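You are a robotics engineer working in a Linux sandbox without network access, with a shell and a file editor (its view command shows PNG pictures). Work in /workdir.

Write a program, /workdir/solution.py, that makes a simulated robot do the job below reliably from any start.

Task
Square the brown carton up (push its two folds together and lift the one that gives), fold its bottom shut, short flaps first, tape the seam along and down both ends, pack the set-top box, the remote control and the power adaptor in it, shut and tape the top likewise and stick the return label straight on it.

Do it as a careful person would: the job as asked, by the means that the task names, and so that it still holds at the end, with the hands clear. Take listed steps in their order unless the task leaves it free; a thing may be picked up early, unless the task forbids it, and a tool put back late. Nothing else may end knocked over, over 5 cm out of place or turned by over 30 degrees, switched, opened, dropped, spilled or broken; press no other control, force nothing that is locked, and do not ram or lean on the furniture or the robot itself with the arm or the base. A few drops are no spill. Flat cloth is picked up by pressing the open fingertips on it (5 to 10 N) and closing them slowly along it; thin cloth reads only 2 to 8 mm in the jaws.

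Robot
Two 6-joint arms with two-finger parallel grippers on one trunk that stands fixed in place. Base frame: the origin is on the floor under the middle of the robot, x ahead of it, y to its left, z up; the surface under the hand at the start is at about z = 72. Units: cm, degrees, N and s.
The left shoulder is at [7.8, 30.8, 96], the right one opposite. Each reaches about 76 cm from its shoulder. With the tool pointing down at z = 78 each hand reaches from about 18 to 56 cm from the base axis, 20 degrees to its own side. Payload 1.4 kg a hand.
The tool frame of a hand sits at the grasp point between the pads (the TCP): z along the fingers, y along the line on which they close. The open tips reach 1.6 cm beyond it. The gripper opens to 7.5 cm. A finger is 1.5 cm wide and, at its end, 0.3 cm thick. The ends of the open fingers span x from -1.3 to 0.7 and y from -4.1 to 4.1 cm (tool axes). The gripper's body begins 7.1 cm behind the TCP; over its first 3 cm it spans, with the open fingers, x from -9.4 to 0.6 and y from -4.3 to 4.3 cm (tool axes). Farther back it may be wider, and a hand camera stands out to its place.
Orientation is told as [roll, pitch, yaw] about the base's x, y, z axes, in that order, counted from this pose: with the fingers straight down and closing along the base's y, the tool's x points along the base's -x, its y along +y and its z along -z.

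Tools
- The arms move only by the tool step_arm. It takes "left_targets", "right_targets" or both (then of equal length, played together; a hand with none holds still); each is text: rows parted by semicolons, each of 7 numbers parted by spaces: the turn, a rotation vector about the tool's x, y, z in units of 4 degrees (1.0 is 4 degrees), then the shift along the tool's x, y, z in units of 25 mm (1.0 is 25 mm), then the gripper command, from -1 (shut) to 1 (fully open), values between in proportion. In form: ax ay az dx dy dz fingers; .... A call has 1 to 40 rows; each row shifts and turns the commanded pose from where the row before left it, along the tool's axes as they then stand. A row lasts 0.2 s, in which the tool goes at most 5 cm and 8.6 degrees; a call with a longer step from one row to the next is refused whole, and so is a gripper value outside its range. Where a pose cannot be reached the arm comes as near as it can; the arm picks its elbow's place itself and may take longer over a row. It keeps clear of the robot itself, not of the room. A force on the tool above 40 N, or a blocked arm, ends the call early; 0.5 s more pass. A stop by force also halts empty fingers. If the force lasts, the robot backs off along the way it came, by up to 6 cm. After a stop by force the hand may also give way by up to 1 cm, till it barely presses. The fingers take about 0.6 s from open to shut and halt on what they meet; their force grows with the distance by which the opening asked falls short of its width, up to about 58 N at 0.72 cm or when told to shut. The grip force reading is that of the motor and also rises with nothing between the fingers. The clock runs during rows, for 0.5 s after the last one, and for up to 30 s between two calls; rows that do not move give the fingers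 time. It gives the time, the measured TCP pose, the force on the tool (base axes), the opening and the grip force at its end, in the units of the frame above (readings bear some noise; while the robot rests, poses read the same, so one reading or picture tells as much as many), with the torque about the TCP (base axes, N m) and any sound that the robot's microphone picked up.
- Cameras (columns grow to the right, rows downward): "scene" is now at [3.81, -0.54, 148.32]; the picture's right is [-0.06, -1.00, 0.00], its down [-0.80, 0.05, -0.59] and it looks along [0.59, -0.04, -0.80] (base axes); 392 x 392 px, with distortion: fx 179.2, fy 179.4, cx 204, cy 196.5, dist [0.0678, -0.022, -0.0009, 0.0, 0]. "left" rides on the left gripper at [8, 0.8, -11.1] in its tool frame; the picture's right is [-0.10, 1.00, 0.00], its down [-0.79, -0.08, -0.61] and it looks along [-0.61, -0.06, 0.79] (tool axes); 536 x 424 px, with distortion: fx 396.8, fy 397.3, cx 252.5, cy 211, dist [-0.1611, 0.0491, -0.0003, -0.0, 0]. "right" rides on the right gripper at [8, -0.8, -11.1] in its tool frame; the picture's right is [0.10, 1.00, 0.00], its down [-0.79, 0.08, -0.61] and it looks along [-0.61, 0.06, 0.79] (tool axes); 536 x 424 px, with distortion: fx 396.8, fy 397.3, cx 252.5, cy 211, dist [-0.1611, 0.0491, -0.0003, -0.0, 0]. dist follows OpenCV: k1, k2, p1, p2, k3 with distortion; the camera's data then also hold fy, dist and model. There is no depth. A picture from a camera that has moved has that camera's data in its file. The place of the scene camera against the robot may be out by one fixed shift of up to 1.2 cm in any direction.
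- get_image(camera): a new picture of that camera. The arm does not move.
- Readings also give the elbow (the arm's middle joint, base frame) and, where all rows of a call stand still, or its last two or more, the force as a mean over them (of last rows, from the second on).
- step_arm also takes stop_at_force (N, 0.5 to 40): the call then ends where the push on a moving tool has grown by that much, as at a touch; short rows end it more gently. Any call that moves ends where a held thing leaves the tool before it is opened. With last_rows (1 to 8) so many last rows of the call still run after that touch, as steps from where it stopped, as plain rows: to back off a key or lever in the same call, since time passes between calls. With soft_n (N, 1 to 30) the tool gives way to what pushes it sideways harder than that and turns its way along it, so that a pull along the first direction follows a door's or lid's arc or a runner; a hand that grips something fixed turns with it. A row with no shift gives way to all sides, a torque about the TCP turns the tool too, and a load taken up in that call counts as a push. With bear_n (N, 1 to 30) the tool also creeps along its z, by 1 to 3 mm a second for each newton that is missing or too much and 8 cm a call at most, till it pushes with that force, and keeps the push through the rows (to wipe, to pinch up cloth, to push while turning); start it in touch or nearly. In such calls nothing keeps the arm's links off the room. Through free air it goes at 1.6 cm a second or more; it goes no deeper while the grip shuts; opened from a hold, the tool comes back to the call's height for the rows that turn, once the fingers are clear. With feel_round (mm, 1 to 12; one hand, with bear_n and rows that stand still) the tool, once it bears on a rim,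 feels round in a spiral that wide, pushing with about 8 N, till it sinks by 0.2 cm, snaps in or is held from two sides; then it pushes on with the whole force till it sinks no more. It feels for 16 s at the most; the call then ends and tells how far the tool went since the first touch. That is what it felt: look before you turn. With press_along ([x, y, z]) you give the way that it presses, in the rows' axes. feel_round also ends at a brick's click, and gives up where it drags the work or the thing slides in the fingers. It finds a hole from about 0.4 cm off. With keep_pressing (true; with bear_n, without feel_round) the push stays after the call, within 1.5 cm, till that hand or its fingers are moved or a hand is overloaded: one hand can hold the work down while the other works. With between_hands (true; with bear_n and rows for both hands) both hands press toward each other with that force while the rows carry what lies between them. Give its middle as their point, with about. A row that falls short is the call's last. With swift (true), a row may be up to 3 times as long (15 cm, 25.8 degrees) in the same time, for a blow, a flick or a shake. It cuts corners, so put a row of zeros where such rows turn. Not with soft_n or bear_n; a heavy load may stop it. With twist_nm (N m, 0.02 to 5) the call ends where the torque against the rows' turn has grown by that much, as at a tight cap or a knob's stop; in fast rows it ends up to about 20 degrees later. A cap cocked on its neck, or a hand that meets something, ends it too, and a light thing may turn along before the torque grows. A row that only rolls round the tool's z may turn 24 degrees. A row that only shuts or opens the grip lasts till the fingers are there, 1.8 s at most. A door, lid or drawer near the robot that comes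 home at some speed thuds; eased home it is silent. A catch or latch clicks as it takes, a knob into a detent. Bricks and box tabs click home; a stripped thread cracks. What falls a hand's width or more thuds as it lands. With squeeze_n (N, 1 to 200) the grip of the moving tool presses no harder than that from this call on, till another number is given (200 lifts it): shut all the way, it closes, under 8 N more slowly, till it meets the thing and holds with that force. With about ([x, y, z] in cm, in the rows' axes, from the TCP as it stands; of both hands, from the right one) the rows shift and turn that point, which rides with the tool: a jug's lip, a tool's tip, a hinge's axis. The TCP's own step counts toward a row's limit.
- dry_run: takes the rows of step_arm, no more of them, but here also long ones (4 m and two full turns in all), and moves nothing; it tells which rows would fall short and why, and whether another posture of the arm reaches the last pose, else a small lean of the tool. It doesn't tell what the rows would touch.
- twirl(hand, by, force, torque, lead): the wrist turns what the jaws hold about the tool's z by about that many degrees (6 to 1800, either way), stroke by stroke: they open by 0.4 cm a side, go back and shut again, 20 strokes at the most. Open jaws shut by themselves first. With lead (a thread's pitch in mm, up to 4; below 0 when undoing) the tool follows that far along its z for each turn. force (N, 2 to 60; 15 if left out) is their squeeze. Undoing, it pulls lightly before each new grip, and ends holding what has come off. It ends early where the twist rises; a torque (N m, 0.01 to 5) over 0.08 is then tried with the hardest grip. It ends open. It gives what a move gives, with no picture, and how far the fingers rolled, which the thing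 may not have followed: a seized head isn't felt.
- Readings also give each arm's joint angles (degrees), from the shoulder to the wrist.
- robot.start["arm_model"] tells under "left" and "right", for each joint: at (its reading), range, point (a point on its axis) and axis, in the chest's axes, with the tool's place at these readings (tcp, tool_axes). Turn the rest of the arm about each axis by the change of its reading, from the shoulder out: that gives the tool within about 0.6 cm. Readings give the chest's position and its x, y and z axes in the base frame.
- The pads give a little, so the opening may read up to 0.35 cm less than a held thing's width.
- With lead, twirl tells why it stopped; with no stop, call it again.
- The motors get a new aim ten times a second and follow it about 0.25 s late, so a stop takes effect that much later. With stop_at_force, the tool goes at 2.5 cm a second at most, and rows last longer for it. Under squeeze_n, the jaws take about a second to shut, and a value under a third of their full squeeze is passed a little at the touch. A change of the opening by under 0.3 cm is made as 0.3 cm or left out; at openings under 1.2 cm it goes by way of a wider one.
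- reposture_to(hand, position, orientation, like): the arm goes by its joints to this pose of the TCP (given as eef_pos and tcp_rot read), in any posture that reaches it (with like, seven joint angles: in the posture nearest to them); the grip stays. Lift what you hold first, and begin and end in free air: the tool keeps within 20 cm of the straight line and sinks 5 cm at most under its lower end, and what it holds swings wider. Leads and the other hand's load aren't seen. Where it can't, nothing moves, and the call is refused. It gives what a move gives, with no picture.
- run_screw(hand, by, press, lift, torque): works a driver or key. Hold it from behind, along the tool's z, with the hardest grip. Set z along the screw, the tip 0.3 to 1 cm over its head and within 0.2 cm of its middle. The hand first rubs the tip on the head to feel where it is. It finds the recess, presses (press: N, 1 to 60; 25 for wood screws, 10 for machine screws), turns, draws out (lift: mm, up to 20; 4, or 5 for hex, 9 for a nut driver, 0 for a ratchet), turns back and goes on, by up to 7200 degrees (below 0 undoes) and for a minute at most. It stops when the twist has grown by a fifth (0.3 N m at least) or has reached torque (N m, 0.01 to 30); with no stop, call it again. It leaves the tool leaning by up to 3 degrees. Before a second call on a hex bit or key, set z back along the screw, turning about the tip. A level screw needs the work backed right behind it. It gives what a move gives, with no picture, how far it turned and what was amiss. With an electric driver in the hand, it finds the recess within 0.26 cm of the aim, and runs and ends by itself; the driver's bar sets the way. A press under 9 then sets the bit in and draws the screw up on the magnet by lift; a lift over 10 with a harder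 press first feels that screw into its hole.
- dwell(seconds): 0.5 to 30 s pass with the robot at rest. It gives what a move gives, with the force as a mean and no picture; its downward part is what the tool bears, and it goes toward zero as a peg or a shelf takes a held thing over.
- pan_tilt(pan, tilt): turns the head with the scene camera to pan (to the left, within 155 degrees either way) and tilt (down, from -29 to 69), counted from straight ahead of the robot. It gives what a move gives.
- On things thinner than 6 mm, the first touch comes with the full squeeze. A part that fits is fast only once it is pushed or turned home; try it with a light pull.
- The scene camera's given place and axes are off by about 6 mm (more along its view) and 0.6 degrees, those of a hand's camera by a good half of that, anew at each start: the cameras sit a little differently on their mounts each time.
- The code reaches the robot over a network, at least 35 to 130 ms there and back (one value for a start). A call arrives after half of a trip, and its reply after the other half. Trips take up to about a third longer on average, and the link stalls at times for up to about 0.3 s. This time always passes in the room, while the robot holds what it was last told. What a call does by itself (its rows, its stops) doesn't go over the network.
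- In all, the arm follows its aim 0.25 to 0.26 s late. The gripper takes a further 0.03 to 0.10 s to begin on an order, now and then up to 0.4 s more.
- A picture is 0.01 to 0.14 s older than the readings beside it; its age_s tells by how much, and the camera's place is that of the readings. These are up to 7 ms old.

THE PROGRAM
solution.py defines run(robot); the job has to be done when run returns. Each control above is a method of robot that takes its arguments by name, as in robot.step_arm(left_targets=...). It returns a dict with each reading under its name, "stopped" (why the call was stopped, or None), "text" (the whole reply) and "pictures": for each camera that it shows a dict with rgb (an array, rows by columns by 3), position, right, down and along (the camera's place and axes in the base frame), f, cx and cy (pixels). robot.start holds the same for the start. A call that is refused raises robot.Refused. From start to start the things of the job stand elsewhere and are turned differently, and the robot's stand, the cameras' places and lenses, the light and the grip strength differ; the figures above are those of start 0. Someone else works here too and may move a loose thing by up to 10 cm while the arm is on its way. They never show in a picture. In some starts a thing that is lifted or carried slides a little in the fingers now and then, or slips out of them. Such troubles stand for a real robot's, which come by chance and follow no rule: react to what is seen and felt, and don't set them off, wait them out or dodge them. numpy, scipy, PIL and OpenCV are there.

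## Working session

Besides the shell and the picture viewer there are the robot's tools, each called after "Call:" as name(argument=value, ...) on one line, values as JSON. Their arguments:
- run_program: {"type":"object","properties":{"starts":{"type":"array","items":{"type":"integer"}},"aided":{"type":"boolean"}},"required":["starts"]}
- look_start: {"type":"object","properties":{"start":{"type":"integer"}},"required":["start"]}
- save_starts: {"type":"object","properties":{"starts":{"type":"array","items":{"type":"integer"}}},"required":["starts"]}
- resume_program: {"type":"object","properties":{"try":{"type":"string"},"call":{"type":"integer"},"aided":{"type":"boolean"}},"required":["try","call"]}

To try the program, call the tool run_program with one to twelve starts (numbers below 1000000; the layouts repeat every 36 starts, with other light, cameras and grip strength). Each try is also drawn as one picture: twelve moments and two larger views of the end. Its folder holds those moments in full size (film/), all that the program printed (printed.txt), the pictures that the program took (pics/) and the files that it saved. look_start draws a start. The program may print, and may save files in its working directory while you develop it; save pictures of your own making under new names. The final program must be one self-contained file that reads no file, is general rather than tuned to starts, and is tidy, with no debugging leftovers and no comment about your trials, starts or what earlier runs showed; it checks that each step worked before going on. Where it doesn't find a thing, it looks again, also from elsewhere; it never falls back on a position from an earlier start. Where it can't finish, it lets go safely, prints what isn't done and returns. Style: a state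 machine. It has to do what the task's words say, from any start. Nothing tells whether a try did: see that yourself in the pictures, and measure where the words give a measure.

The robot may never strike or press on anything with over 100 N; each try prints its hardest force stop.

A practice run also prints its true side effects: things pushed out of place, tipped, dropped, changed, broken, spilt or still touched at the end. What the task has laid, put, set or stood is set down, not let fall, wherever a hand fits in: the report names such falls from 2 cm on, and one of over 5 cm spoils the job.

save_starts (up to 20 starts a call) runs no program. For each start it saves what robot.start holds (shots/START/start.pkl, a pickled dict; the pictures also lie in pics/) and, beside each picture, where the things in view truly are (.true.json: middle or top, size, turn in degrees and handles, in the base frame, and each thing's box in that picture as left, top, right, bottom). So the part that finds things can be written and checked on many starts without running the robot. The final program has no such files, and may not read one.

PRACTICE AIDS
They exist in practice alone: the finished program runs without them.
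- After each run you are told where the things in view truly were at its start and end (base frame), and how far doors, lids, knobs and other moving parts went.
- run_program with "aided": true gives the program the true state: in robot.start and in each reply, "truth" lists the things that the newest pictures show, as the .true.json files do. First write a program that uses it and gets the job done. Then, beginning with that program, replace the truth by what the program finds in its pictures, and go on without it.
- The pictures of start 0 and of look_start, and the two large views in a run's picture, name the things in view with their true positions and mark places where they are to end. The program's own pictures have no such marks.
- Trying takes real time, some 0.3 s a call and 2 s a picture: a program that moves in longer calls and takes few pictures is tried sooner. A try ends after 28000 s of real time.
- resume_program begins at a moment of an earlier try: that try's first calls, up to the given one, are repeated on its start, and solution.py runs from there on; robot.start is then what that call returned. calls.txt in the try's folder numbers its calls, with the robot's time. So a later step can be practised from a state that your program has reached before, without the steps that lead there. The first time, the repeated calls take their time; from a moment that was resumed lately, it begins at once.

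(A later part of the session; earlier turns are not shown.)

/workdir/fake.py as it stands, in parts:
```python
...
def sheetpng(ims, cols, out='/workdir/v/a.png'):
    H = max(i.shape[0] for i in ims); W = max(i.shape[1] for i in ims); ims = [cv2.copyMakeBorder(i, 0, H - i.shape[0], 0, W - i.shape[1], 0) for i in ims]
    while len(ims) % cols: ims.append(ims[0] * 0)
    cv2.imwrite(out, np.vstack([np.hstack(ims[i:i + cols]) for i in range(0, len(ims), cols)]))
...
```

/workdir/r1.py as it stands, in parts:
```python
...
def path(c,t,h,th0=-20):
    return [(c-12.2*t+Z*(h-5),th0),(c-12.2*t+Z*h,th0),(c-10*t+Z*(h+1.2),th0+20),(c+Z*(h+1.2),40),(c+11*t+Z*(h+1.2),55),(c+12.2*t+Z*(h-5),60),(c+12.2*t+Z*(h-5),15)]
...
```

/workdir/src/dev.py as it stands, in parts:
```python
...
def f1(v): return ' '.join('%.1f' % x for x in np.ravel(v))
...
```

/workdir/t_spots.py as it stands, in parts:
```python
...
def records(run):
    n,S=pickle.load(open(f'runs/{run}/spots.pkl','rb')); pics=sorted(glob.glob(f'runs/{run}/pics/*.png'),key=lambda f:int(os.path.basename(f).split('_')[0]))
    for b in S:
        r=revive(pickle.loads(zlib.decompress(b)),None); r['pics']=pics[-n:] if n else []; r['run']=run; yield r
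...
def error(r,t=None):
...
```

Call:
run_program(starts=[20,21,30,31,32,34], aided=true)

```text
start 20: the program ran to its end; ended at 362 s after 257 calls; force stops 0; side effects: rt carton is still touched; picture: runs/169_start20/film.png
truly, at the start (base frame, cm): brown carton middle [54.0, -18.7, 72.2], turned -90.0 degrees; set-top box middle [46.5, -0.7, 73.4], turned -4.0 degrees; brown carton inside top [49.8, -18.7, 79.8], turned -90.0 degrees; remote control middle [54.5, 8.3, 73.0], turned 3.0 degrees; power adaptor middle [55.8, -2.2, 73.5], turned -91.0 degrees; return label middle [68.8, 2.8, 79.5], turned -90.0 degrees; brown carton front bottom flap middle [45.4, -18.7, 72.2], turned to 0.0 degrees (shut 90.0, open 0.0); brown carton left bottom flap middle [45.8, -15.2, 72.8], turned to 0.0 degrees (shut 90.0, open 0.0); brown carton back bottom flap middle [45.4, -33.7, 73.1], turned to 0.0 degrees (shut 90.0, open 0.0); brown carton left wall middle [54.0, -15.2, 72.8], turned to 2.0 degrees (shut 90.0, open 0.0); brown carton back wall middle [54.0, -33.7, 73.1], turned to 178.0 degrees (shut 90.0, open 0.0); brown carton left top flap middle [62.2, -15.2, 72.8], turned to 0.0 degrees (shut 90.0, open 0.0); brown carton front top flap middle [62.6, -18.7, 72.2], turned to 0.0 degrees (shut 90.0, open 0.0); brown carton back top flap middle [62.6, -33.7, 73.1], turned to 0.0 degrees (shut 90.0, open 0.0); blue tape gun middle [58.4, -56.8, 74.9], turned 10.0 degrees
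truly, at the end (base frame, cm): brown carton middle [48.5, -18.3, 73.2], turned -84.0 degrees; remote control middle [54.5, 8.3, 73.0], turned 3.0 degrees; power adaptor middle [53.2, -39.5, 74.5], turned 129.0 degrees; return label middle [68.8, 2.8, 79.5], turned -90.0 degrees; brown carton back wall middle [50.2, -33.3, 73.2], turned to 178.0 degrees (shut 90.0, open 0.0); brown carton back bottom flap middle [41.6, -34.2, 73.2], turned to -0.2 degrees (shut 90.0, open 0.0); brown carton left wall middle [48.1, -14.9, 74.0], turned to 2.0 degrees (shut 90.0, open 0.0); brown carton left bottom flap middle [39.9, -15.8, 74.0], turned to 0.4 degrees (shut 90.0, open 0.0); brown carton back top flap middle [58.7, -32.3, 73.2], turned to 0.4 degrees (shut 90.0, open 0.0); brown carton left top flap middle [56.3, -14.0, 74.0], turned to 0.0 degrees (shut 90.0, open 0.0); brown carton front top flap middle [57.1, -17.4, 73.2], turned to 0.0 degrees (shut 90.0, open 0.0); label feeder middle [72.1, 2.8, 75.7], turned -90.0 degrees; carton leaflet middle [91.9, -29.2, 85.3], turned -90.0 degrees
truly, parts that move: brown carton front bottom flap turns from 90 (shut) to 0 (open) degrees: 0 at the start, -0.1 to 0 on the way, -0.1 at the end; brown carton left bottom flap turns from 90 (shut) to 0 (open) degrees: 0 at the start, 0 to 0.5 on the way, 0.4 at the end; brown carton back bottom flap turns from 90 (shut) to 0 (open) degrees: 0 at the start, -0.2 to 0 on the way, -0.2 at the end; brown carton left wall turns from 90 (shut) to 0 (open) degrees: 2 at the start, 2 to 2 on the way, 2 at the end; brown carton back wall turns from 90 (shut) to 0 (open) degrees: 178 at the start, 178 to 178 on the way, 178 at the end; brown carton left top flap turns from 90 (shut) to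 0 (open) degrees: 0 at the start, 0 to 0 on the way, 0 at the end; brown carton front top flap turns from 90 (shut) to 0 (open) degrees: 0 at the start, 0 to 0 on the way, 0 at the end; brown carton back top flap turns from 90 (shut) to 0 (open) degrees: 0 at the start, 0 to 0.5 on the way, 0.4 at the end
gauge 0.6 1.0
40 stow_gun; 63 make_room: flat e[-0.1 -0.1 0.9] w2
make_room: the power adaptor was missed
92 make_room: flat e[-0.1 -0.1 0.8] w2
make_room: the power adaptor was missed
112 make_room: flat e[-0.1 -0.0 0.9] w2
137 make_room: flat e[-0.2 -0.2 0.4] w2
157 make_room: flat e[-0.2 -0.2 0.4] w2
square: a finger has come down on something
159 square: flat e[-0.2 -0.1 0.8] w2
square: a finger has come down on something
STOP 190 F 0.0 -0.3 -0.9 / -0.1 -0.4 -0.5 row 6 (right hand): the held thing left the tool
175 square: flat e[0.1 0.1 -0.3] w2
square: a finger has come down on something
192 square: flat e[-0.0 0.2 -0.5] w2
square: a finger has come down on something
206 square: flat e[0.0 0.3 -0.4] w2
square: a finger has slipped off its fold
222 square: flat e[-0.2 2.9 -1.4] w2
square: a finger has slipped off its fold
gave up
239 square: flat e[-0.6 2.8 2.5] w2
Not done: square the carton up

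start 21: the program ran to its end; ended at 1308 s after 796 calls; force stops 0; side effects: none; picture: runs/169_start21/film.png
truly, at the start (base frame, cm): brown carton middle [52.1, -21.0, 72.2], turned -73.0 degrees; set-top box middle [44.8, -0.1, 73.4], turned -6.0 degrees; brown carton inside top [48.0, -22.2, 79.8], turned -73.0 degrees; remote control middle [44.2, 10.3, 73.0], turned -160.0 degrees; power adaptor middle [57.4, 0.1, 73.5], turned -74.0 degrees; return label middle [65.2, 0.2, 79.5], turned -93.0 degrees; brown carton left bottom flap middle [43.2, -20.0, 72.8], turned to 0.0 degrees (shut 90.0, open 0.0); brown carton front bottom flap middle [43.8, -23.5, 72.2], turned to 0.0 degrees (shut 90.0, open 0.0); brown carton back bottom flap middle [48.1, -37.9, 73.1], turned to 0.0 degrees (shut 90.0, open 0.0); brown carton left wall middle [51.1, -17.6, 72.8], turned to 2.0 degrees (shut 90.0, open 0.0); brown carton back wall middle [56.4, -35.4, 73.1], turned to 178.0 degrees (shut 90.0, open 0.0); brown carton left top flap middle [59.0, -15.3, 72.8], turned to 0.0 degrees (shut 90.0, open 0.0); brown carton front top flap middle [60.3, -18.5, 72.2], turned to 0.0 degrees (shut 90.0, open 0.0); brown carton back top flap middle [64.7, -32.9, 73.1], turned to 0.0 degrees (shut 90.0, open 0.0)
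truly, at the end (base frame, cm): brown carton middle [52.5, -15.9, 77.0], turned -98.0 degrees; set-top box middle [44.5, -57.2, 74.8], turned 2.0 degrees; remote control middle [44.2, 10.3, 73.0], turned -160.0 degrees; power adaptor middle [47.6, 4.5, 73.5], turned -158.0 degrees; return label middle [65.2, 0.2, 79.5], turned -93.0 degrees; blue tape gun middle [45.6, -37.7, 74.9], turned 37.0 degrees; brown carton back top flap middle [37.7, -14.6, 85.6], turned to 7.7 degrees (shut 90.0, open 0.0)
truly, parts that move: brown carton left bottom flap turns from 90 (shut) to 0 (open) degrees: 0 at the start, 0 to 165.7 on the way, 97.9 at the end; brown carton front bottom flap turns from 90 (shut) to 0 (open) degrees: 0 at the start, -1.5 to 90.8 on the way, 90.4 at the end; brown carton back bottom flap turns from 90 (shut) to 0 (open) degrees: 0 at the start, -1.8 to 90.7 on the way, 90 at the end; brown carton left wall turns from 90 (shut) to 0 (open) degrees: 2 at the start, 2 to 135 on the way, 87.4 at the end; brown carton back wall turns from 90 (shut) to 0 (open) degrees: 178 at the start, 45 to 178 on the way, 92.6 at the end; brown carton left top flap turns from 90 (shut) to 0 (open) degrees: 0 at the start, -0.1 to 0 on the way, -0.1 at the end; brown carton front top flap turns from 90 (shut) to 0 (open) degrees: 0 at the start, -7 to 4.8 on the way, 0.2 at the end; brown carton back top flap turns from 90 (shut) to 0 (open) degrees: 0 at the start, -0.9 to 18.6 on the way, 7.7 at the end
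gauge 0.6 0.1
40 stow_gun; 65 make_room: flat e[-0.0 -0.0 -0.2] w2
91 make_room: flat e[0.2 2.7 -2.2] w2
107 make_room: flat e[0.1 0.3 -1.0] w2
132 make_room: flat e[-0.1 0.0 -0.8] w2
145 make_room: flat e[-0.1 0.0 -0.6] w2
147 square: T0 @50,-16,99 e[-0.1 0.1 -0.1 0.3] w93/95 f-,0,1,0
171 tumble: T0 @47,-15,85 e[-0.7 0.2 -4.6 2.5] w91/95 f-,0,1,-
184 tumble: T1 @48,-15,86 e[-0.0 0.2 0.0 3.1] w91/90 f-,0,1,-
186 fetch_gun; lag-2.4..-0.1>152 213 fold_short: T1 @48,-15,88 e[0.2 1.1 0.0 6.2] w88/90 f-,90,-0,-
lag-0.7..0.0>90 lag-2.9..0.0>90 a long flap does not go down
239 fold_long: ?
lag-3.6..0.1>90 a long flap does not go down
286 fold_long: ?
lag-0.5..0.1>90 324 fold_long: ?
tape: the carton has been moved
351 tape: T1 @47,-11,126 e[-0.1 0.7 0.0 1.3] w88/90 f-,90,54,-
ROLL aim -12.4 -1.2 0.3 now -4.4 -0.7 5.6 shift -0.0 -1.2 0.0 push 5.0 0.0 0.0 tape: the gun has met something
383 tape: ?
b-0.3 b0.2 b-0.9 ROLL aim 11.8 -5.2 -3.6 now 10.7 1.8 5.9 shift -0.6 -5.5 0.2 push -4.0 0.0 -1.0 #525 snap; tape: the gun has met something
442 tape: ?
b-0.3 b0.4 tape: the tape has not stuck to the end wall
533 tape: ?
b-0.2 b0.4 b-1.2 #662 snap; 585 tape: T1 @49,-14,139 e[-0.3 2.1 0.0 -2.1] w87/90 f101,-,90,90
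665 check_tape: T1 @49,-16,142 e[-0.3 -0.2 0.0 0.8] w87/90 f101,-,90,-
tumble: the carton is not between the fingers
673 tumble: T1 @49,-16,140 e[-0.4 -1.5 0.0 14.6] w87/90 f-,92,90,-
691 tumble: T1 @51,-13,95 e[-0.6 0.3 4.7 1.6] w87/90 f-,-,-,-
722 tumble: T2 @45,-15,85 e[-0.4 0.1 2.8 2.5] w87/90 f-,0,-,8
739 tumble: T3 @45,-15,88 e[-0.2 0.1 0.2 5.4] w87/90 f-,0,-,8
pack: the set-top box was missed
741 pack: T3 @45,-15,88 e[-0.1 0.1 0.2 5.6] w87/90 f-,0,-,8 
pack: the set-top box is not to be seen
764 pack: T3 @45,-15,88 e[-0.1 0.1 0.2 5.5] w87/90 f-,0,-,8 
pack: the set-top box is not to be seen
gave up
781 pack: T3 @45,-15,88 e[-0.2 0.1 0.2 5.4] w87/90 f-,0,-,8 
Not done: pack the set-top box

start 30: the program ran to its end; ended at 1300 s after 821 calls; force stops 0; side effects: none; picture: runs/169_start30/film.png
truly, at the start (base frame, cm): brown carton middle [45.5, -14.2, 72.2], turned -94.0 degrees; set-top box middle [55.3, 5.1, 73.4], turned -124.0 degrees; brown carton inside top [41.3, -13.9, 79.8], turned -94.0 degrees; remote control middle [52.5, 18.1, 73.0], turned -2.0 degrees; power adaptor middle [41.3, 14.4, 73.5], turned -99.0 degrees; return label middle [68.3, 9.4, 79.5], turned -105.0 degrees; brown carton left bottom flap middle [37.5, -10.1, 72.8], turned to 0.0 degrees (shut 90.0, open 0.0); brown carton front bottom flap middle [36.9, -13.6, 72.2], turned to 0.0 degrees (shut 90.0, open 0.0); brown carton back bottom flap middle [35.9, -28.6, 73.1], turned to 0.0 degrees (shut 90.0, open 0.0); brown carton left wall middle [45.7, -10.7, 72.8], turned to 2.0 degrees (shut 90.0, open 0.0); brown carton back wall middle [44.5, -29.1, 73.1], turned to 178.0 degrees (shut 90.0, open 0.0); brown carton left top flap middle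 [53.9, -11.2, 72.8], turned to 0.0 degrees (shut 90.0, open 0.0); brown carton front top flap middle [54.1, -14.7, 72.2], turned to 0.0 degrees (shut 90.0, open 0.0); brown carton back top flap middle [53.1, -29.7, 73.1], turned to 0.0 degrees (shut 90.0, open 0.0); label feeder middle [71.5, 8.5, 75.7], turned -105.0 degrees
truly, at the end (base frame, cm): return label middle [42.0, -22.4, 82.0], turned -136.0 degrees; brown carton back wall middle [39.0, -25.0, 77.0], turned to 92.4 degrees (shut 90.0, open 0.0); brown carton back top flap middle [41.7, -22.3, 81.8], turned to 90.1 degrees (shut 90.0, open 0.0); blue tape gun middle [56.2, -53.1, 74.9], turned 10.0 degrees; brown carton right wall middle [52.1, -27.5, 77.0], turned to 87.6 degrees (shut 90.0, open 0.0); brown carton left top flap middle [39.2, -14.0, 80.9], turned to 98.2 degrees (shut 90.0, open 0.0); brown carton front top flap middle [46.9, -16.5, 81.8], turned to 90.1 degrees (shut 90.0, open 0.0)
truly, parts that move: brown carton left bottom flap turns from 90 (shut) to 0 (open) degrees: 0 at the start, 0 to 158.3 on the way, 89.7 at the end; brown carton front bottom flap turns from 90 (shut) to 0 (open) degrees: 0 at the start, 0 to 90.5 on the way, 90 at the end; brown carton back bottom flap turns from 90 (shut) to 0 (open) degrees: 0 at the start, 0 to 90.4 on the way, 90.1 at the end; brown carton left wall turns from 90 (shut) to 0 (open) degrees: 2 at the start, 2 to 135 on the way, 87.6 at the end; brown carton back wall turns from 90 (shut) to 0 (open) degrees: 178 at the start, 45 to 178 on the way, 92.4 at the end; brown carton left top flap turns from 90 (shut) to 0 (open) degrees: 0 at the start, 0 to 161.5 on the way, 98.2 at the end; brown carton front top flap turns from 90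 (shut) to 0 (open) degrees: 0 at the start, -1.8 to 90.4 on the way, 90.1 at the end; brown carton back top flap turns from 90 (shut) to 0 (open) degrees: 0 at the start, 0 to 90.4 on the way, 90.1 at the end
gauge 0.9 -0.1
40 stow_gun; 65 make_room: flat e[0.1 -0.1 0.4] w2
81 make_room: flat e[0.2 -0.1 0.5] w2
square: a finger has slipped off its fold
83 square: flat e[0.0 1.2 0.5] w2
100 square: T0 @45,-18,89 e[0.2 0.1 -0.1 0.7] w93/93 f-,0,0,0
124 tumble: T0 @45,-15,85 e[-0.2 0.3 -4.6 0.1] w90/95 f-,0,0,-
139 tumble: T1 @45,-15,88 e[0.3 -0.0 0.0 2.9] w90/87 f-,0,0,-
141 fetch_gun; lag-1.7..0.0>152 169 fold_short: T1 @45,-15,86 e[0.6 0.6 0.0 2.2] w88/90 f-,94,0,0
lag-0.8..-0.2>90 lag-0.7..0.1>90 195 fold_long: T1 @45,-18,139 e[-0.3 0.2 0.0 1.9] w87/90 f96,94,53,53
b0.3 b0.4 b-0.4 #321 snap; 246 tape: T1 @46,-17,136 e[0.3 1.3 0.0 -3.3] w87/90 f96,94,90,90
324 check_tape: T1 @45,-19,142 e[-0.0 -0.2 0.0 2.6] w87/90 f96,94,90,90
334 tumble: T1 @45,-15,95 e[-0.2 0.2 4.7 -0.1] w87/90 f-,93,-,-
365 tumble: T2 @45,-15,85 e[0.2 -0.2 2.8 2.5] w87/90 f-,-0,-,1
381 tumble: T3 @45,-15,86 e[0.2 -0.1 0.2 3.2] w87/90 f-,-0,-,1
383 pack: T3 @45,-15,86 e[1.3 -0.6 0.2 -0.4] w87/90 f0,-1,0,1 set[-0.6 -3.1 2.1 0]
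466 pack: T3 @44,-15,88 e[0.3 -0.2 0.2 2.0] w87/90 f0,-1,0,1 set[-1.0 -2.7 2.1 0] rem[-0.4 4.2 1.7 -1]
522 pack: T3 @44,-14,90 e[0.2 -0.0 0.2 3.6] w87/90 f0,-1,0,0 set[-1.1 -2.7 2.1 -2] rem[-0.7 4.2 1.7 -3] pow[0.4 -3.6 5.0 89]
575 pack: T3 @44,-14,90 e[0.2 0.0 0.2 3.6] w87/90 f-,-1,-,0 set[-1.1 -2.7 2.1 -2] rem[-0.7 4.2 1.7 -3] pow[0.4 -3.6 5.0 89]
lag-2.4..0.4>152 576 fold_short: T3 @44,-14,91 e[-0.1 0.1 0.2 4.7] w88/90 f-,85,-,0
lag-0.9..-0.1>90 lag-0.8..0.1>90 602 fold_long: T3 @45,-19,135 e[-0.4 0.2 0.2 1.9] w88/90 f98,89,53,53
b0.4 #682 snap, rip; b0.2 b-0.1 #726 snap, rip, snap, rip, snap; 650 tape: T3 @45,-19,134 e[-0.1 0.8 0.2 -0.0] w88/90 f98,90,90,90
729 check_tape: T3 @45,-20,136 e[-0.1 -0.1 0.2 1.9] w88/90 f98,90,90,90
738 peel; 753 stick; 774 press: L[-0.5 -3.7 5.0] y-0 t0
794 return_gun; The carton is packed, taped and labelled.

start 31: the program ran to its end; ended at 1339 s after 819 calls; force stops 0; side effects: none; picture: runs/169_start31/film.png
truly, at the start (base frame, cm): brown carton middle [46.7, -9.4, 72.2], turned -79.0 degrees; set-top box middle [40.8, 9.0, 73.4], turned 9.0 degrees; brown carton inside top [42.6, -10.2, 79.8], turned -79.0 degrees; remote control middle [42.6, 20.9, 73.0], turned 14.0 degrees; power adaptor middle [53.1, 9.0, 73.5], turned -86.0 degrees; return label middle [64.1, 15.0, 79.5], turned -110.0 degrees; brown carton front bottom flap middle [38.3, -11.1, 72.2], turned to 0.0 degrees (shut 90.0, open 0.0); brown carton left bottom flap middle [38.0, -7.5, 72.8], turned to 0.0 degrees (shut 90.0, open 0.0); brown carton back bottom flap middle [41.1, -25.8, 73.1], turned to 0.0 degrees (shut 90.0, open 0.0); brown carton left wall middle [46.1, -6.0, 72.8], turned to 2.0 degrees (shut 90.0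, open 0.0); brown carton back wall middle [49.6, -24.1, 73.1], turned to 178.0 degrees (shut 90.0, open 0.0); brown carton left top flap middle [54.2, -4.4, 72.8], turned to 0.0 degrees (shut 90.0, open 0.0); brown carton front top flap middle [55.2, -7.8, 72.2], turned to 0.0 degrees (shut 90.0, open 0.0); brown carton back top flap middle [58.1, -22.5, 73.1], turned to 0.0 degrees (shut 90.0, open 0.0); blue tape gun middle [52.2, -44.9, 74.9], turned 19.0 degrees
truly, at the end (base frame, cm): return label middle [42.9, -21.2, 82.0], turned -138.0 degrees; brown carton back wall middle [40.2, -24.2, 77.0], turned to 92.5 degrees (shut 90.0, open 0.0); brown carton back top flap middle [43.0, -21.6, 81.8], turned to 90.2 degrees (shut 90.0, open 0.0); blue tape gun middle [52.7, -44.9, 74.9], turned 17.0 degrees; brown carton right wall middle [53.3, -26.8, 77.0], turned to 87.5 degrees (shut 90.0, open 0.0); brown carton left top flap middle [40.5, -13.3, 80.9], turned to 97.9 degrees (shut 90.0, open 0.0); brown carton front top flap middle [48.1, -15.8, 81.8], turned to 90.3 degrees (shut 90.0, open 0.0)
truly, parts that move: brown carton front bottom flap turns from 90 (shut) to 0 (open) degrees: 0 at the start, 0 to 90.6 on the way, 90 at the end; brown carton left bottom flap turns from 90 (shut) to 0 (open) degrees: 0 at the start, 0 to 164.3 on the way, 89.8 at the end; brown carton back bottom flap turns from 90 (shut) to 0 (open) degrees: 0 at the start, 0 to 90.4 on the way, 90.1 at the end; brown carton left wall turns from 90 (shut) to 0 (open) degrees: 2 at the start, 2 to 135 on the way, 87.5 at the end; brown carton back wall turns from 90 (shut) to 0 (open) degrees: 178 at the start, 45 to 178 on the way, 92.5 at the end; brown carton left top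 flap turns from 90 (shut) to 0 (open) degrees: 0 at the start, 0 to 161.1 on the way, 97.9 at the end; brown carton front top flap turns from 90 (shut) to 0 (open) degrees: 0 at the start, -0.8 to 90.5 on the way, 90.3 at the end; brown carton back top flap turns from 90 (shut) to 0 (open) degrees: 0 at the start, -3.8 to 90.5 on the way, 90.2 at the end
gauge -0.3 -1.1
40 stow_gun; 65 make_room: flat e[-0.0 -0.0 -0.6] w2
81 make_room: flat e[-0.0 -0.1 -0.5] w2
83 square: T0 @44,-16,90 e[0.2 0.1 -0.1 0.2] w93/94 f-,0,0,0
107 tumble: T0 @45,-15,85 e[0.5 0.1 -4.6 -3.3] w86/95 f-,0,0,0
123 tumble: T1 @45,-15,90 e[0.2 0.1 0.0 2.1] w86/84 f-,0,0,0
125 fetch_gun; lag-1.9..0.0>152 151 fold_short: T1 @45,-15,89 e[1.0 0.7 0.0 1.0] w87/90 f-,98,0,0
lag-0.7..0.3>90 lag-0.9..0.1>90 176 fold_long: T1 @44,-18,138 e[-0.4 0.3 0.0 1.3] w87/90 f100,94,53,53
b0.1 b-0.2 b-0.8 #319 snap; 227 tape: T1 @46,-17,132 e[0.6 1.0 0.0 -2.2] w88/90 f100,94,90,90
322 check_tape: T1 @45,-18,137 e[0.0 -0.1 0.0 2.5] w88/90 f100,94,90,90
331 tumble: T1 @45,-15,95 e[0.1 0.1 4.7 -1.3] w88/90 f-,-,-,-
364 tumble: T2 @45,-15,85 e[0.3 -0.1 2.8 1.9] w88/90 f-,-0,-,1
380 tumble: T3 @45,-15,87 e[0.2 0.2 0.2 3.6] w88/90 f-,-0,-,1
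382 pack: T3 @45,-15,87 e[1.1 0.1 0.2 3.5] w88/90 f-0,-0,-1,0 set[0.3 -3.0 2.1 0]
442 pack: T3 @44,-15,85 e[0.6 -0.0 0.2 1.9] w88/90 f-0,-0,-1,0 set[0.3 -3.1 2.1 1] rem[-0.1 3.8 1.7 -0]
500 pack: T3 @44,-15,85 e[0.3 -0.1 0.2 1.5] w88/90 f-0,-0,-1,1 set[0.4 -2.9 2.1 1] rem[0.0 4.0 1.7 0] pow[0.7 -3.6 5.0 -90]
558 pack: T3 @44,-15,85 e[0.4 -0.0 0.2 1.5] w88/90 f-,-0,-,1 set[0.4 -2.9 2.1 1] rem[0.0 4.0 1.7 0] pow[0.7 -3.6 5.0 -90]
lag-2.2..-0.1>152 559 fold_short: T3 @44,-15,86 e[0.2 0.1 0.2 3.0] w88/90 f-,97,-,1
lag-0.7..0.1>90 lag-0.7..-0.0>90 584 fold_long: T3 @45,-19,134 e[-0.4 0.3 0.2 1.3] w88/90 f98,97,53,53
b0.3 #677 snap, rip; b-0.1 b-0.5 #720 snap, rip; #722 snap; 648 tape: T3 @45,-19,133 e[-0.1 0.7 0.2 -0.6] w88/90 f98,97,90,90
725 check_tape: T3 @45,-20,135 e[0.1 -0.0 0.2 1.2] w88/90 f98,97,90,90
734 peel; 753 stick; 773 press: L[0.1 -3.6 5.0] y-2 t0
794 return_gun; The carton is packed, taped and labelled.

start 32: the program ran to its end; ended at 1262 s after 764 calls; force stops 0; side effects: none; picture: runs/169_start32/film.png
truly, at the start (base frame, cm): brown carton middle [39.0, -3.7, 72.2], turned -90.0 degrees; set-top box middle [32.7, 22.2, 73.4], turned -95.0 degrees; brown carton inside top [34.8, -3.7, 79.8], turned -90.0 degrees; remote control middle [45.8, 23.9, 73.0], turned 103.0 degrees; power adaptor middle [55.3, 3.5, 73.5], turned 117.0 degrees; return label middle [53.8, 17.8, 79.5], turned -90.0 degrees; brown carton front bottom flap middle [30.4, -3.7, 72.2], turned to 0.0 degrees (shut 90.0, open 0.0); brown carton left bottom flap middle [30.8, -0.2, 72.8], turned to 0.0 degrees (shut 90.0, open 0.0); brown carton back bottom flap middle [30.4, -18.7, 73.1], turned to 0.0 degrees (shut 90.0, open 0.0); brown carton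 left wall middle [39.0, -0.2, 72.8], turned to 2.0 degrees (shut 90.0, open 0.0); brown carton back wall middle [39.0, -18.7, 73.1], turned to 178.0 degrees (shut 90.0, open 0.0); brown carton left top flap middle [47.2, -0.2, 72.8], turned to 0.0 degrees (shut 90.0, open 0.0); brown carton front top flap middle [47.6, -3.7, 72.2], turned to 0.0 degrees (shut 90.0, open 0.0); brown carton back top flap middle [47.6, -18.7, 73.1], turned to 0.0 degrees (shut 90.0, open 0.0); label feeder middle [57.1, 17.8, 75.7], turned -90.0 degrees
truly, at the end (base frame, cm): return label middle [42.5, -18.8, 82.0], turned -139.0 degrees; blue tape gun middle [43.7, -41.4, 74.9], turned 12.0 degrees; brown carton back wall middle [39.3, -20.7, 77.0], turned to 91.5 degrees (shut 90.0, open 0.0); brown carton back top flap middle [42.2, -18.3, 81.8], turned to 90.1 degrees (shut 90.0, open 0.0); brown carton right wall middle [52.2, -24.4, 77.0], turned to 88.5 degrees (shut 90.0, open 0.0)
truly, parts that move: brown carton front bottom flap turns from 90 (shut) to 0 (open) degrees: 0 at the start, 0 to 90.5 on the way, 90 at the end; brown carton left bottom flap turns from 90 (shut) to 0 (open) degrees: 0 at the start, 0 to 160.3 on the way, 89.7 at the end; brown carton back bottom flap turns from 90 (shut) to 0 (open) degrees: 0 at the start, 0 to 90.4 on the way, 90 at the end; brown carton left wall turns from 90 (shut) to 0 (open) degrees: 2 at the start, 2 to 135 on the way, 88.5 at the end; brown carton back wall turns from 90 (shut) to 0 (open) degrees: 178 at the start, 45 to 178 on the way, 91.5 at the end; brown carton left top flap turns from 90 (shut) to 0 (open) degrees: 0 at the start, 0 to 139.9 on the way, 89.8 at the end; brown carton front top flap turns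 from 90 (shut) to 0 (open) degrees: 0 at the start, -1.4 to 90.4 on the way, 90.1 at the end; brown carton back top flap turns from 90 (shut) to 0 (open) degrees: 0 at the start, -1.9 to 90.5 on the way, 90.1 at the end
gauge -0.4 0.2
40 stow_gun; 64 make_room: flat e[0.1 -0.0 -1.1] w2
91 make_room: flat e[-0.0 0.1 -0.9] w2
105 make_room: flat e[-0.0 0.0 -0.9] w2
107 square: T0 @42,-11,93 e[0.1 -0.0 -0.1 0.8] w93/94 f-,0,-,0
128 tumble: T0 @45,-15,85 e[-0.0 -0.2 -4.6 -3.9] w84/95 f-,0,0,0
142 tumble: T1 @45,-15,90 e[0.4 0.1 0.0 1.6] w84/84 f-,0,0,0
144 fetch_gun; lag-2.2..-0.1>152 172 fold_short: T1 @45,-15,90 e[0.5 0.2 0.0 3.2] w87/90 f-,100,0,0
lag-0.8..0.0>90 lag-0.6..-0.0>90 197 fold_long: T1 @45,-18,141 e[0.2 -0.2 0.0 2.7] w88/90 f98,94,53,53
b0.4 b0.5 b-0.3 #320 snap; 245 tape: T1 @45,-17,138 e[0.1 0.5 0.0 -0.4] w87/90 f98,94,90,90
323 check_tape: T1 @45,-18,141 e[0.2 -0.2 0.0 2.4] w87/90 f98,94,90,90
332 tumble: T1 @47,-15,95 e[-0.2 -0.3 4.7 0.4] w87/90 f-,92,-,-
361 tumble: T2 @45,-15,85 e[0.1 -0.4 2.8 3.0] w87/90 f-,0,-,1
373 tumble: T3 @45,-15,85 e[0.3 0.0 0.2 3.1] w87/90 f-,0,-,1
pack: the set-top box has been moved
375 pack: T3 @45,-15,85 e[0.3 0.0 0.2 2.9] w87/90 f-,0,-,1 
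386 pack: T3 @45,-14,85 e[1.1 -0.1 0.2 2.4] w87/90 f-0,0,-1,0 set[0.8 -3.0 2.1 -1]
438 pack: T3 @44,-14,83 e[-0.2 0.1 0.2 0.2] w87/90 f-0,0,0,0 set[0.7 -2.6 2.1 1] rem[0.1 3.9 1.7 -0]
487 pack: T3 @45,-15,85 e[0.4 -0.1 0.2 1.6] w87/90 f-0,0,0,-0 set[0.8 -3.2 2.1 -1] rem[0.1 3.3 1.7 -2] pow[0.8 -3.3 5.0 89]
517 pack: T3 @45,-15,85 e[0.4 -0.0 0.2 1.6] w87/90 f-,0,-,-0 set[0.8 -3.2 2.1 -1] rem[0.1 3.3 1.7 -2] pow[0.8 -3.3 5.0 89]
lag-2.0..-0.0>152 518 fold_short: T3 @45,-15,86 e[0.3 -0.0 0.2 3.0] w87/90 f-,94,-,-0
lag-1.3..0.3>90 lag-0.7..-0.0>90 542 fold_long: T3 @45,-19,134 e[-0.6 0.4 0.2 2.0] w89/90 f88,94,53,53
b0.7 #620 snap, rip; b0.4 b0.1 #665 snap; 590 tape: T3 @45,-19,131 e[0.2 0.7 0.2 -1.1] w88/90 f90,94,90,90
668 check_tape: T3 @45,-20,134 e[0.1 0.1 0.2 1.7] w88/90 f90,94,90,90
677 peel; 707 stick; 722 press: L[-0.7 -4.0 5.0] y2 t0
741 return_gun; The carton is packed, taped and labelled.

start 34: the program ran to its end; ended at 913 s after 572 calls; force stops 0; side effects: none; picture: runs/169_start34/film.png
truly, at the start (base frame, cm): brown carton middle [39.0, -3.7, 72.2], turned -90.0 degrees; set-top box middle [32.2, 12.3, 73.4], turned -8.0 degrees; brown carton inside top [34.8, -3.7, 79.8], turned -90.0 degrees; remote control middle [31.4, 26.9, 73.0], turned 1.0 degrees; power adaptor middle [44.0, 12.6, 73.5], turned -22.0 degrees; return label middle [53.8, 17.8, 79.5], turned -90.0 degrees; brown carton front bottom flap middle [30.4, -3.7, 72.2], turned to 0.0 degrees (shut 90.0, open 0.0); brown carton left bottom flap middle [30.8, -0.2, 72.8], turned to 0.0 degrees (shut 90.0, open 0.0); brown carton left wall middle [39.0, -0.2, 72.8], turned to 2.0 degrees (shut 90.0, open 0.0); brown carton back bottom flap middle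 [30.4, -18.7, 73.1], turned to 0.0 degrees (shut 90.0, open 0.0); brown carton back wall middle [39.0, -18.7, 73.1], turned to 178.0 degrees (shut 90.0, open 0.0); brown carton front top flap middle [47.6, -3.7, 72.2], turned to 0.0 degrees (shut 90.0, open 0.0); brown carton left top flap middle [47.2, -0.2, 72.8], turned to 0.0 degrees (shut 90.0, open 0.0); brown carton back top flap middle [47.6, -18.7, 73.1], turned to 0.0 degrees (shut 90.0, open 0.0); label feeder middle [57.1, 17.8, 75.7], turned -90.0 degrees; blue tape gun middle [43.4, -41.8, 74.9], turned 10.0 degrees
truly, at the end (base frame, cm): brown carton middle [52.9, -14.8, 77.0], turned -95.0 degrees; remote control middle [36.0, 20.4, 73.9], turned 37.0 degrees; power adaptor middle [44.0, 12.6, 73.5], turned -22.0 degrees; return label middle [53.8, 17.8, 79.5], turned -90.0 degrees; blue tape gun middle [42.5, -47.8, 74.9], turned 30.0 degrees
truly, parts that move: brown carton front bottom flap turns from 90 (shut) to 0 (open) degrees: 0 at the start, 0 to 90.6 on the way, 90.4 at the end; brown carton left bottom flap turns from 90 (shut) to 0 (open) degrees: 0 at the start, 0 to 165.8 on the way, 90.1 at the end; brown carton left wall turns from 90 (shut) to 0 (open) degrees: 2 at the start, 2 to 135 on the way, 87.5 at the end; brown carton back bottom flap turns from 90 (shut) to 0 (open) degrees: 0 at the start, 0 to 90.4 on the way, 90.2 at the end; brown carton back wall turns from 90 (shut) to 0 (open) degrees: 178 at the start, 45 to 178 on the way, 92.5 at the end; brown carton front top flap turns from 90 (shut) to 0 (open) degrees: 0 at the start, 0 to 4.6 on the way, 0.7 at the end; brown carton left top flap turns from 90 (shut) to 0 (open) degrees: 0 at the start, 0 to 0 on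 the way, -0 at the end; brown carton back top flap turns from 90 (shut) to 0 (open) degrees: 0 at the start, -9.4 to 1.3 on the way, 0.1 at the end
gauge -1.2 -0.1
40 stow_gun; 64 make_room: flat e[0.0 0.1 -0.8] w2
79 make_room: flat e[0.0 0.1 -0.8] w2
81 square: T0 @38,-11,90 e[0.2 0.4 -0.1 1.1] w93/91 f-,-0,-,0
105 tumble: T0 @43,-15,85 e[0.5 -0.1 -4.6 0.1] w91/94 f-,-0,0,0
123 tumble: T1 @43,-15,87 e[0.7 0.1 0.0 1.8] w91/91 f-,-0,0,0
125 fetch_gun; lag-2.1..-0.2>152 150 fold_short: T1 @43,-15,87 e[0.6 0.6 0.0 3.2] w88/90 f-,92,0,0
lag-1.3..0.4>90 lag-1.4..1.0>90 a long flap does not go down
175 fold_long: T1 @41,-22,146 e[0.1 1.0 0.0 3.3] w87/90 f101,92,53,6
lag-1.4..0.2>90 226 fold_long: T1 @45,-18,137 e[0.3 -0.4 0.0 3.8] w87/90 f101,92,53,53
b-0.2 b-0.3 b-0.6 #344 snap; 267 tape: T1 @45,-17,132 e[0.8 0.9 0.0 -1.8] w88/90 f101,92,90,90
347 check_tape: T1 @45,-18,137 e[0.3 -0.2 0.0 3.1] w88/90 f101,92,90,90
356 tumble: T1 @45,-15,95 e[-0.3 0.3 4.7 -0.1] w88/90 f-,91,-,-
374 tumble: T2 @45,-15,85 e[0.1 -0.2 2.8 1.3] w88/90 f-,-0,-,1
388 tumble: T3 @45,-15,86 e[0.2 0.1 0.2 2.6] w88/90 f-,-0,-,1
STOP 410 F 0.6 0.8 -1.2 / 0.5 -0.3 -0.8 row 5 (right hand): the held thing left the tool
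pack: an arm was stopped
390 pack: T3 @45,-15,87 e[0.2 0.2 0.2 3.2] w88/90 f-,-0,-,1 
414 pack: T3 @45,-15,85 e[1.3 -0.2 0.2 -0.0] w88/90 f-0,-0,1,0 set[0.3 -3.1 2.1 1]
STOP 464 F -0.1 -0.5 -0.6 / 0.7 -0.3 -1.3 row 4 (left hand): the held thing left the tool
pack: an arm was stopped on its way
446 pack: T3 @44,-14,87 e[0.1 0.2 0.2 2.6] w88/90 f-,-0,-,0 set[0.2 -1.9 2.1 -1]
pack: the remote control has been moved
468 pack: T3 @44,-14,87 e[0.1 0.2 0.2 2.6] w88/90 f-,-0,-,0 set[0.2 -1.9 2.1 -1]
pack: the remote control was missed
483 pack: T3 @44,-14,88 e[0.0 0.2 0.2 2.8] w88/90 f-,-0,-,0 set[0.2 -1.8 2.1 -2]
pack: the remote control was missed
505 pack: T3 @44,-14,88 e[0.1 0.2 0.2 2.7] w88/90 f-,-0,-,0 set[0.2 -1.9 2.1 -2]
pack: the remote control is not to be seen
523 pack: T3 @44,-14,87 e[0.0 0.2 0.2 2.6] w88/90 f-,-0,-,0 
pack: the remote control is not to be seen
540 pack: T3 @44,-14,88 e[-0.0 0.2 0.2 2.8] w88/90 f-,-0,-,0 
pack: the remote control is not to be seen
gave up
557 pack: T3 @44,-14,88 e[0.1 0.2 0.2 2.8] w88/90 f-,-0,-,0 
Not done: pack the remote control
```

```bash
cd /workdir && cat > t_x.py <<'EOF'
from t_spots import *
ims=[]
for run,nm in (('169_start20','adaptor'),('169_start21','set-top'),('169_start34','remote')):
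  R=list(records(run))
  for k,r in enumerate(R):
    if nm in r['found'].name:
        e=error(r); t=r['T'].get(r['found'].name)
        print(run[-2:],k,r['n'],r['state'][:5],len(r['views']),'guess',f1(r['guesses'][0].at[:2]),'%.0f'%r['guesses'][0].yaw,'found',f1(r['found'].at[:2]),'%.0f'%r['found'].yaw,'q%.2f'%r['quality'], 'true',t and (f1(t['centre']),t['yaw'],t.get('tilt')))
  fs=sorted(glob.glob(f'runs/{run}/pics/*scene.png'),key=lambda f:int(os.path.basename(f).split('_')[0]))
  ims.append(cv2.resize(cv2.imread(fs[-1])[100:290,60:350],None,fx=2,fy=2,interpolation=cv2.INTER_CUBIC))
sheetpng(ims,2)
EOF
python t_x.py; grep -n "class Item" -A62 src/things.py
```

```text
20 5 3 surve 1 guess 50.0 -15.0 0 found 54.9 -1.1 84 q0.87 true ('55.8 -2.2 73.5', -91.0, 0)
20 10 40 surve 1 guess 54.9 -1.1 84 found 55.7 -0.3 88 q0.86 true ('55.8 -2.2 73.5', -91.0, 0)
20 19 101 make_ 2 guess 55.7 -0.3 88 found 55.7 -0.3 88 q0.04 true ('61.6 -2.2 73.5', -91.0, 0)
20 20 104 make_ 1 guess 55.7 -0.3 88 found 55.7 -0.3 88 q0.00 true ('61.6 -2.2 73.5', -91.0, 0)
20 22 114 make_ 1 guess 56.0 0.2 88 found 61.7 -0.4 108 q0.82 true ('62.2 -2.1 73.5', -86.0, 0)
20 23 120 make_ 2 guess 61.7 -0.4 108 found 61.7 -0.4 108 q0.76 true ('62.2 -2.1 73.5', -86.0, 0)
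20 24 126 make_ 1 guess 61.7 -0.4 108 found 61.7 -0.4 108 q0.11 true ('62.2 -2.1 73.5', -86.0, 0)
20 26 139 make_ 1 guess 62.3 -0.2 108 found 57.2 9.4 192 q0.00 true ('22.1 -52.7 94.9', -166.0, 37)
20 27 141 make_ 1 guess 62.3 -0.2 108 found 57.2 9.4 192 q0.00 true ('22.1 -52.7 94.9', -166.0, 37)
20 28 143 make_ 1 guess 81.6 -55.8 192 found 88.8 -67.8 204 q0.41 true ('22.1 -52.7 94.9', -166.0, 37)
20 31 157 make_ 1 guess 81.6 -55.8 192 found 88.0 -68.2 192 q0.39 true ('22.8 -53.3 96.0', -165.0, 34)
20 33 159 make_ 1 guess 81.6 -55.8 192 found 86.8 -68.6 192 q0.32 true ('22.8 -53.3 96.0', -165.0, 34)
20 35 160 squar 1 guess 81.6 -55.8 192 found 86.4 -68.6 180 q0.34 true ('22.8 -53.3 96.0', -165.0, 34)
20 38 176 squar 1 guess 81.6 -55.8 192 found 86.4 -68.6 180 q0.30 true ('22.9 -53.1 95.1', -165.0, 35)
20 41 193 squar 1 guess 81.6 -55.8 192 found 86.0 -68.6 180 q0.32 true ('52.7 -41.2 74.2', -142.0, 2)
20 44 207 squar 1 guess 81.6 -55.8 192 found 88.8 -67.8 204 q0.41 true ('52.6 -41.2 74.2', -133.0, 2)
20 47 223 squar 1 guess 81.6 -55.8 192 found 86.4 -68.6 180 q0.31 true ('53.1 -41.1 74.2', -144.0, 2)
20 50 240 squar 1 guess 81.6 -55.8 192 found 86.4 -68.6 180 q0.33 true ('53.3 -39.4 74.3', 160.0, 2)
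21 3 3 surve 1 guess 50.0 -15.0 0 found 44.2 -0.5 -6 q0.66 true ('44.8 -0.1 73.4', -6.0, 0)
21 8 40 surve 1 guess 44.2 -0.5 -6 found 44.4 -0.1 -4 q0.67 true ('44.8 -0.1 73.4', -6.0, 0)
21 15 72 make_ 2 guess 44.4 -0.1 -4 found 45.4 -0.1 -6 q0.90 true ('44.8 -0.1 73.4', -6.0, 0)
21 16 75 make_ 2 guess 45.4 -0.1 -6 found 45.5 -0.2 -5 q0.88 true ('44.8 -0.1 73.4', -6.0, 0)
21 17 91 make_ 1 guess 45.7 -58.0 0 found 45.3 -57.2 -3 q0.64 true ('44.5 -57.8 73.4', -1.0, 0)
21 93 744 pack 1 guess 45.3 -57.2 -3 found 45.5 -57.1 2 q0.60 true ('44.5 -57.8 73.4', -1.0, 0)
21 94 750 pack 2 guess 45.5 -57.1 2 found 45.5 -57.1 2 q0.76 true ('44.5 -57.8 73.4', -1.0, 0)
21 95 753 pack 2 guess 45.5 -57.1 2 found 45.5 -57.1 2 q0.79 true ('44.5 -57.8 73.4', -1.0, 0)
21 97 766 pack 1 guess 45.7 -57.6 2 found 48.0 3.8 32 q0.00 true ('44.5 -57.2 74.8', 2.0, 90)
21 98 768 pack 1 guess 45.7 -57.6 2 found 48.0 3.8 32 q0.00 true ('44.5 -57.2 74.8', 2.0, 90)
21 100 783 pack 1 guess 45.7 -57.6 2 found 48.0 3.8 32 q0.01 true ('44.5 -57.2 74.8', 2.0, 90)
21 101 785 pack 1 guess 45.7 -57.6 2 found 48.0 3.8 32 q0.01 true ('44.5 -57.2 74.8', 2.0, 90)
34 4 3 surve 1 guess 50.0 -15.0 0 found 31.0 24.1 1 q0.83 true ('31.4 26.9 73.0', 1.0, 0)
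34 9 40 surve 1 guess 31.0 24.1 1 found 30.4 26.4 1 q0.86 true ('31.4 26.9 73.0', 1.0, 0)
34 65 449 pack 1 guess 30.4 26.4 1 found 30.4 26.4 0 q0.86 true ('31.4 26.9 73.0', 1.0, 0)
34 66 455 pack 2 guess 30.4 26.4 0 found 30.6 26.7 4 q0.74 true ('31.4 26.9 73.0', 1.0, 0)
34 67 459 pack 2 guess 30.6 26.7 4 found 30.5 27.0 2 q0.78 true ('31.4 26.9 73.0', 1.0, 0)
34 69 470 pack 1 guess 33.2 15.8 2 found 35.8 20.1 42 q0.52 true ('35.7 20.7 73.9', 44.0, 90)
34 70 471 pack 1 guess 35.8 20.1 42 found 36.0 20.1 44 q0.51 true ('35.7 20.7 73.9', 44.0, 90)
34 71 477 pack 2 guess 36.0 20.1 44 found 34.7 21.3 36 q0.50 true ('35.7 20.7 73.9', 44.0, 90)
34 72 480 pack 2 guess 36.0 20.1 44 found 33.8 20.9 36 q0.52 true ('35.7 20.7 73.9', 44.0, 90)
34 74 485 pack 1 guess 33.8 20.9 36 found 33.8 20.9 36 q0.51 true ('35.7 20.7 73.9', 44.0, 90)
34 75 486 pack 1 guess 33.8 20.9 36 found 33.8 20.9 36 q0.51 true ('35.7 20.7 73.9', 44.0, 90)
34 76 492 pack 2 guess 33.8 20.9 36 found 34.3 20.5 37 q0.49 true ('35.7 20.7 73.9', 44.0, 90)
34 77 497 pack 2 guess 33.8 20.9 36 found 33.8 20.9 36 q0.51 true ('35.7 20.7 73.9', 44.0, 90)
34 79 507 pack 1 guess 33.8 20.7 36 found 36.0 20.0 37 q0.52 true ('35.8 20.6 73.9', 37.0, 90)
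34 80 508 pack 1 guess 36.0 20.0 37 found 36.0 20.0 37 q0.51 true ('35.8 20.6 73.9', 37.0, 90)
34 81 512 pack 2 guess 36.0 20.0 37 found 34.7 20.6 36 q0.53 true ('35.8 20.6 73.9', 37.0, 90)
34 82 515 pack 2 guess 34.7 20.6 36 found 34.8 20.7 37 q0.55 true ('35.8 20.6 73.9', 37.0, 90)
34 84 525 pack 1 guess 34.9 21.3 37 found 36.2 19.8 37 q0.49 true ('36.0 20.4 73.9', 37.0, 90)
34 85 527 pack 1 guess 34.9 21.3 37 found 36.3 19.8 37 q0.50 true ('36.0 20.4 73.9', 37.0, 90)
34 87 542 pack 1 guess 34.9 21.3 37 found 36.2 19.8 37 q0.49 true ('36.0 20.4 73.9', 37.0, 90)
34 88 544 pack 1 guess 34.9 21.3 37 found 36.2 19.8 36 q0.49 true ('36.0 20.4 73.9', 37.0, 90)
34 90 559 pack 1 guess 34.9 21.3 37 found 36.2 19.8 36 q0.49 true ('36.0 20.4 73.9', 37.0, 90)
34 91 561 pack 1 guess 34.9 21.3 37 found 36.3 19.8 36 q0.49 true ('36.0 20.4 73.9', 37.0, 90)
181:class Item(Thing):
182-    """One of the things to pack: a box, known by its top face.
183-
184-    Its berth in the carton is told by how far along it may lie, how far across and up, by its turn, and by the lean of
185-    the hand that puts it there. The short flaps are bent far down, so only a low thing may lie off the middle."""
186-
187-    size, jut, weight, middle, footing, steepness = vec(0, 0, 0), 0.0, 1.0, Z, 4.0, 0.47
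188-    hands, yaws = tuple(SIDE), property(lambda self: self.yaw + np.arange(-90, 90, 6.0))
189-
190-    @property
191-    def height(self):
192-        return self.floor + self.size[2]
193-
194-    def outline(self):
195-        length, width = self.size[:2] / 2
196-        return np.array([sheet(-length, length, width, self.height, self.height)])
197-
198-    def bulk(self):
199-        return [Block((self.floor + self.size[2] / 2) * Z, self.size + 2 * self.jut * X)]
200-
201-    def look(self, view):
202-        return Look(view, neutral(view), view.pinkness)
203-
204-    @property
205-    def width(self):
206-        return self.size[1]
207-
208-    def holds(self, most_lean=55, across=Y):
209-        """The TCP's places and the tool's frames, in the thing's own frame, at which it can be pinched; and the width held."""
210-        along = np.cross(across, Z)
211-        for side, lean, flip in itertools.product((0, 8, -8), (0, 12, -12, 25, -25, 38, -38, 47, -47, 55, -55), (1, -1)):
212-            R = axes(leaning(along, lean, across, side), flip * along)
213-            depth = min(2.0 if across is Y else 1.4, self.size[2] - 0.45 - abs(R[2, 0]) - 3 * abs(R[2, 1]))
214-            if depth > 0.8 and abs(lean) <= most_lean and (across is Y or side == 0):
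215-                yield (self.size[2] - depth) * Z + 0.8 * (R[:, 2] @ along) * along - R @ TIP, R, self.size @ across
216-
217-    def tight_holds(self):
218-        """The holds by its ends, if the jaws go round them."""
219-        return self.holds(across=X) if self.size[0] < WIDEST - 1 else []
220-
221-
222-class SetTopBox(Item):
223-    name, size, weight, berth = "set-top box", vec(11, 5.6, 2.8), 1.5, ((0,), -2.6, 0, 0, 0)
224-
225-    def look(self, view):
226-        return Look(view, neutral(view) * ramp(-view.light, -1.05, -0.8), view.pinkness - 0.2 * view.light)
227-
228-
229-class Remote(Item):
230-    name, size, weight, berth = "remote control", vec(13.5, 3.8, 2), 0.8, ((0, 1, -1, 1.8, -1.8), 3.9, 0, 0, 9)
231-
232-
233-class Adaptor(Item):
234-    """Its prongs jut out of one end. It goes crosswise on top of the set-top box."""
235-
236-    name, size, jut, weight, berth = "power adaptor", vec(6.2, 4.2, 3), 1.7, 0.8, ((0, 0.6, -0.6), -2.3, 2.8, 90, 0)
237-
238-    def outline(self):
239-        """Its top comes first; its sides look white only where the light falls on them."""
240-        return Block((self.floor + self.size[2] / 2) * Z, self.size).faces()[::-1]
241-
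242-    def look(self, view):
243-        return Look(view, neutral(view, 1.7) * ramp(view.light, 0.3, 0.4), np.log(view.light + 0.1) + 6 * view.pinkness, 1)
```

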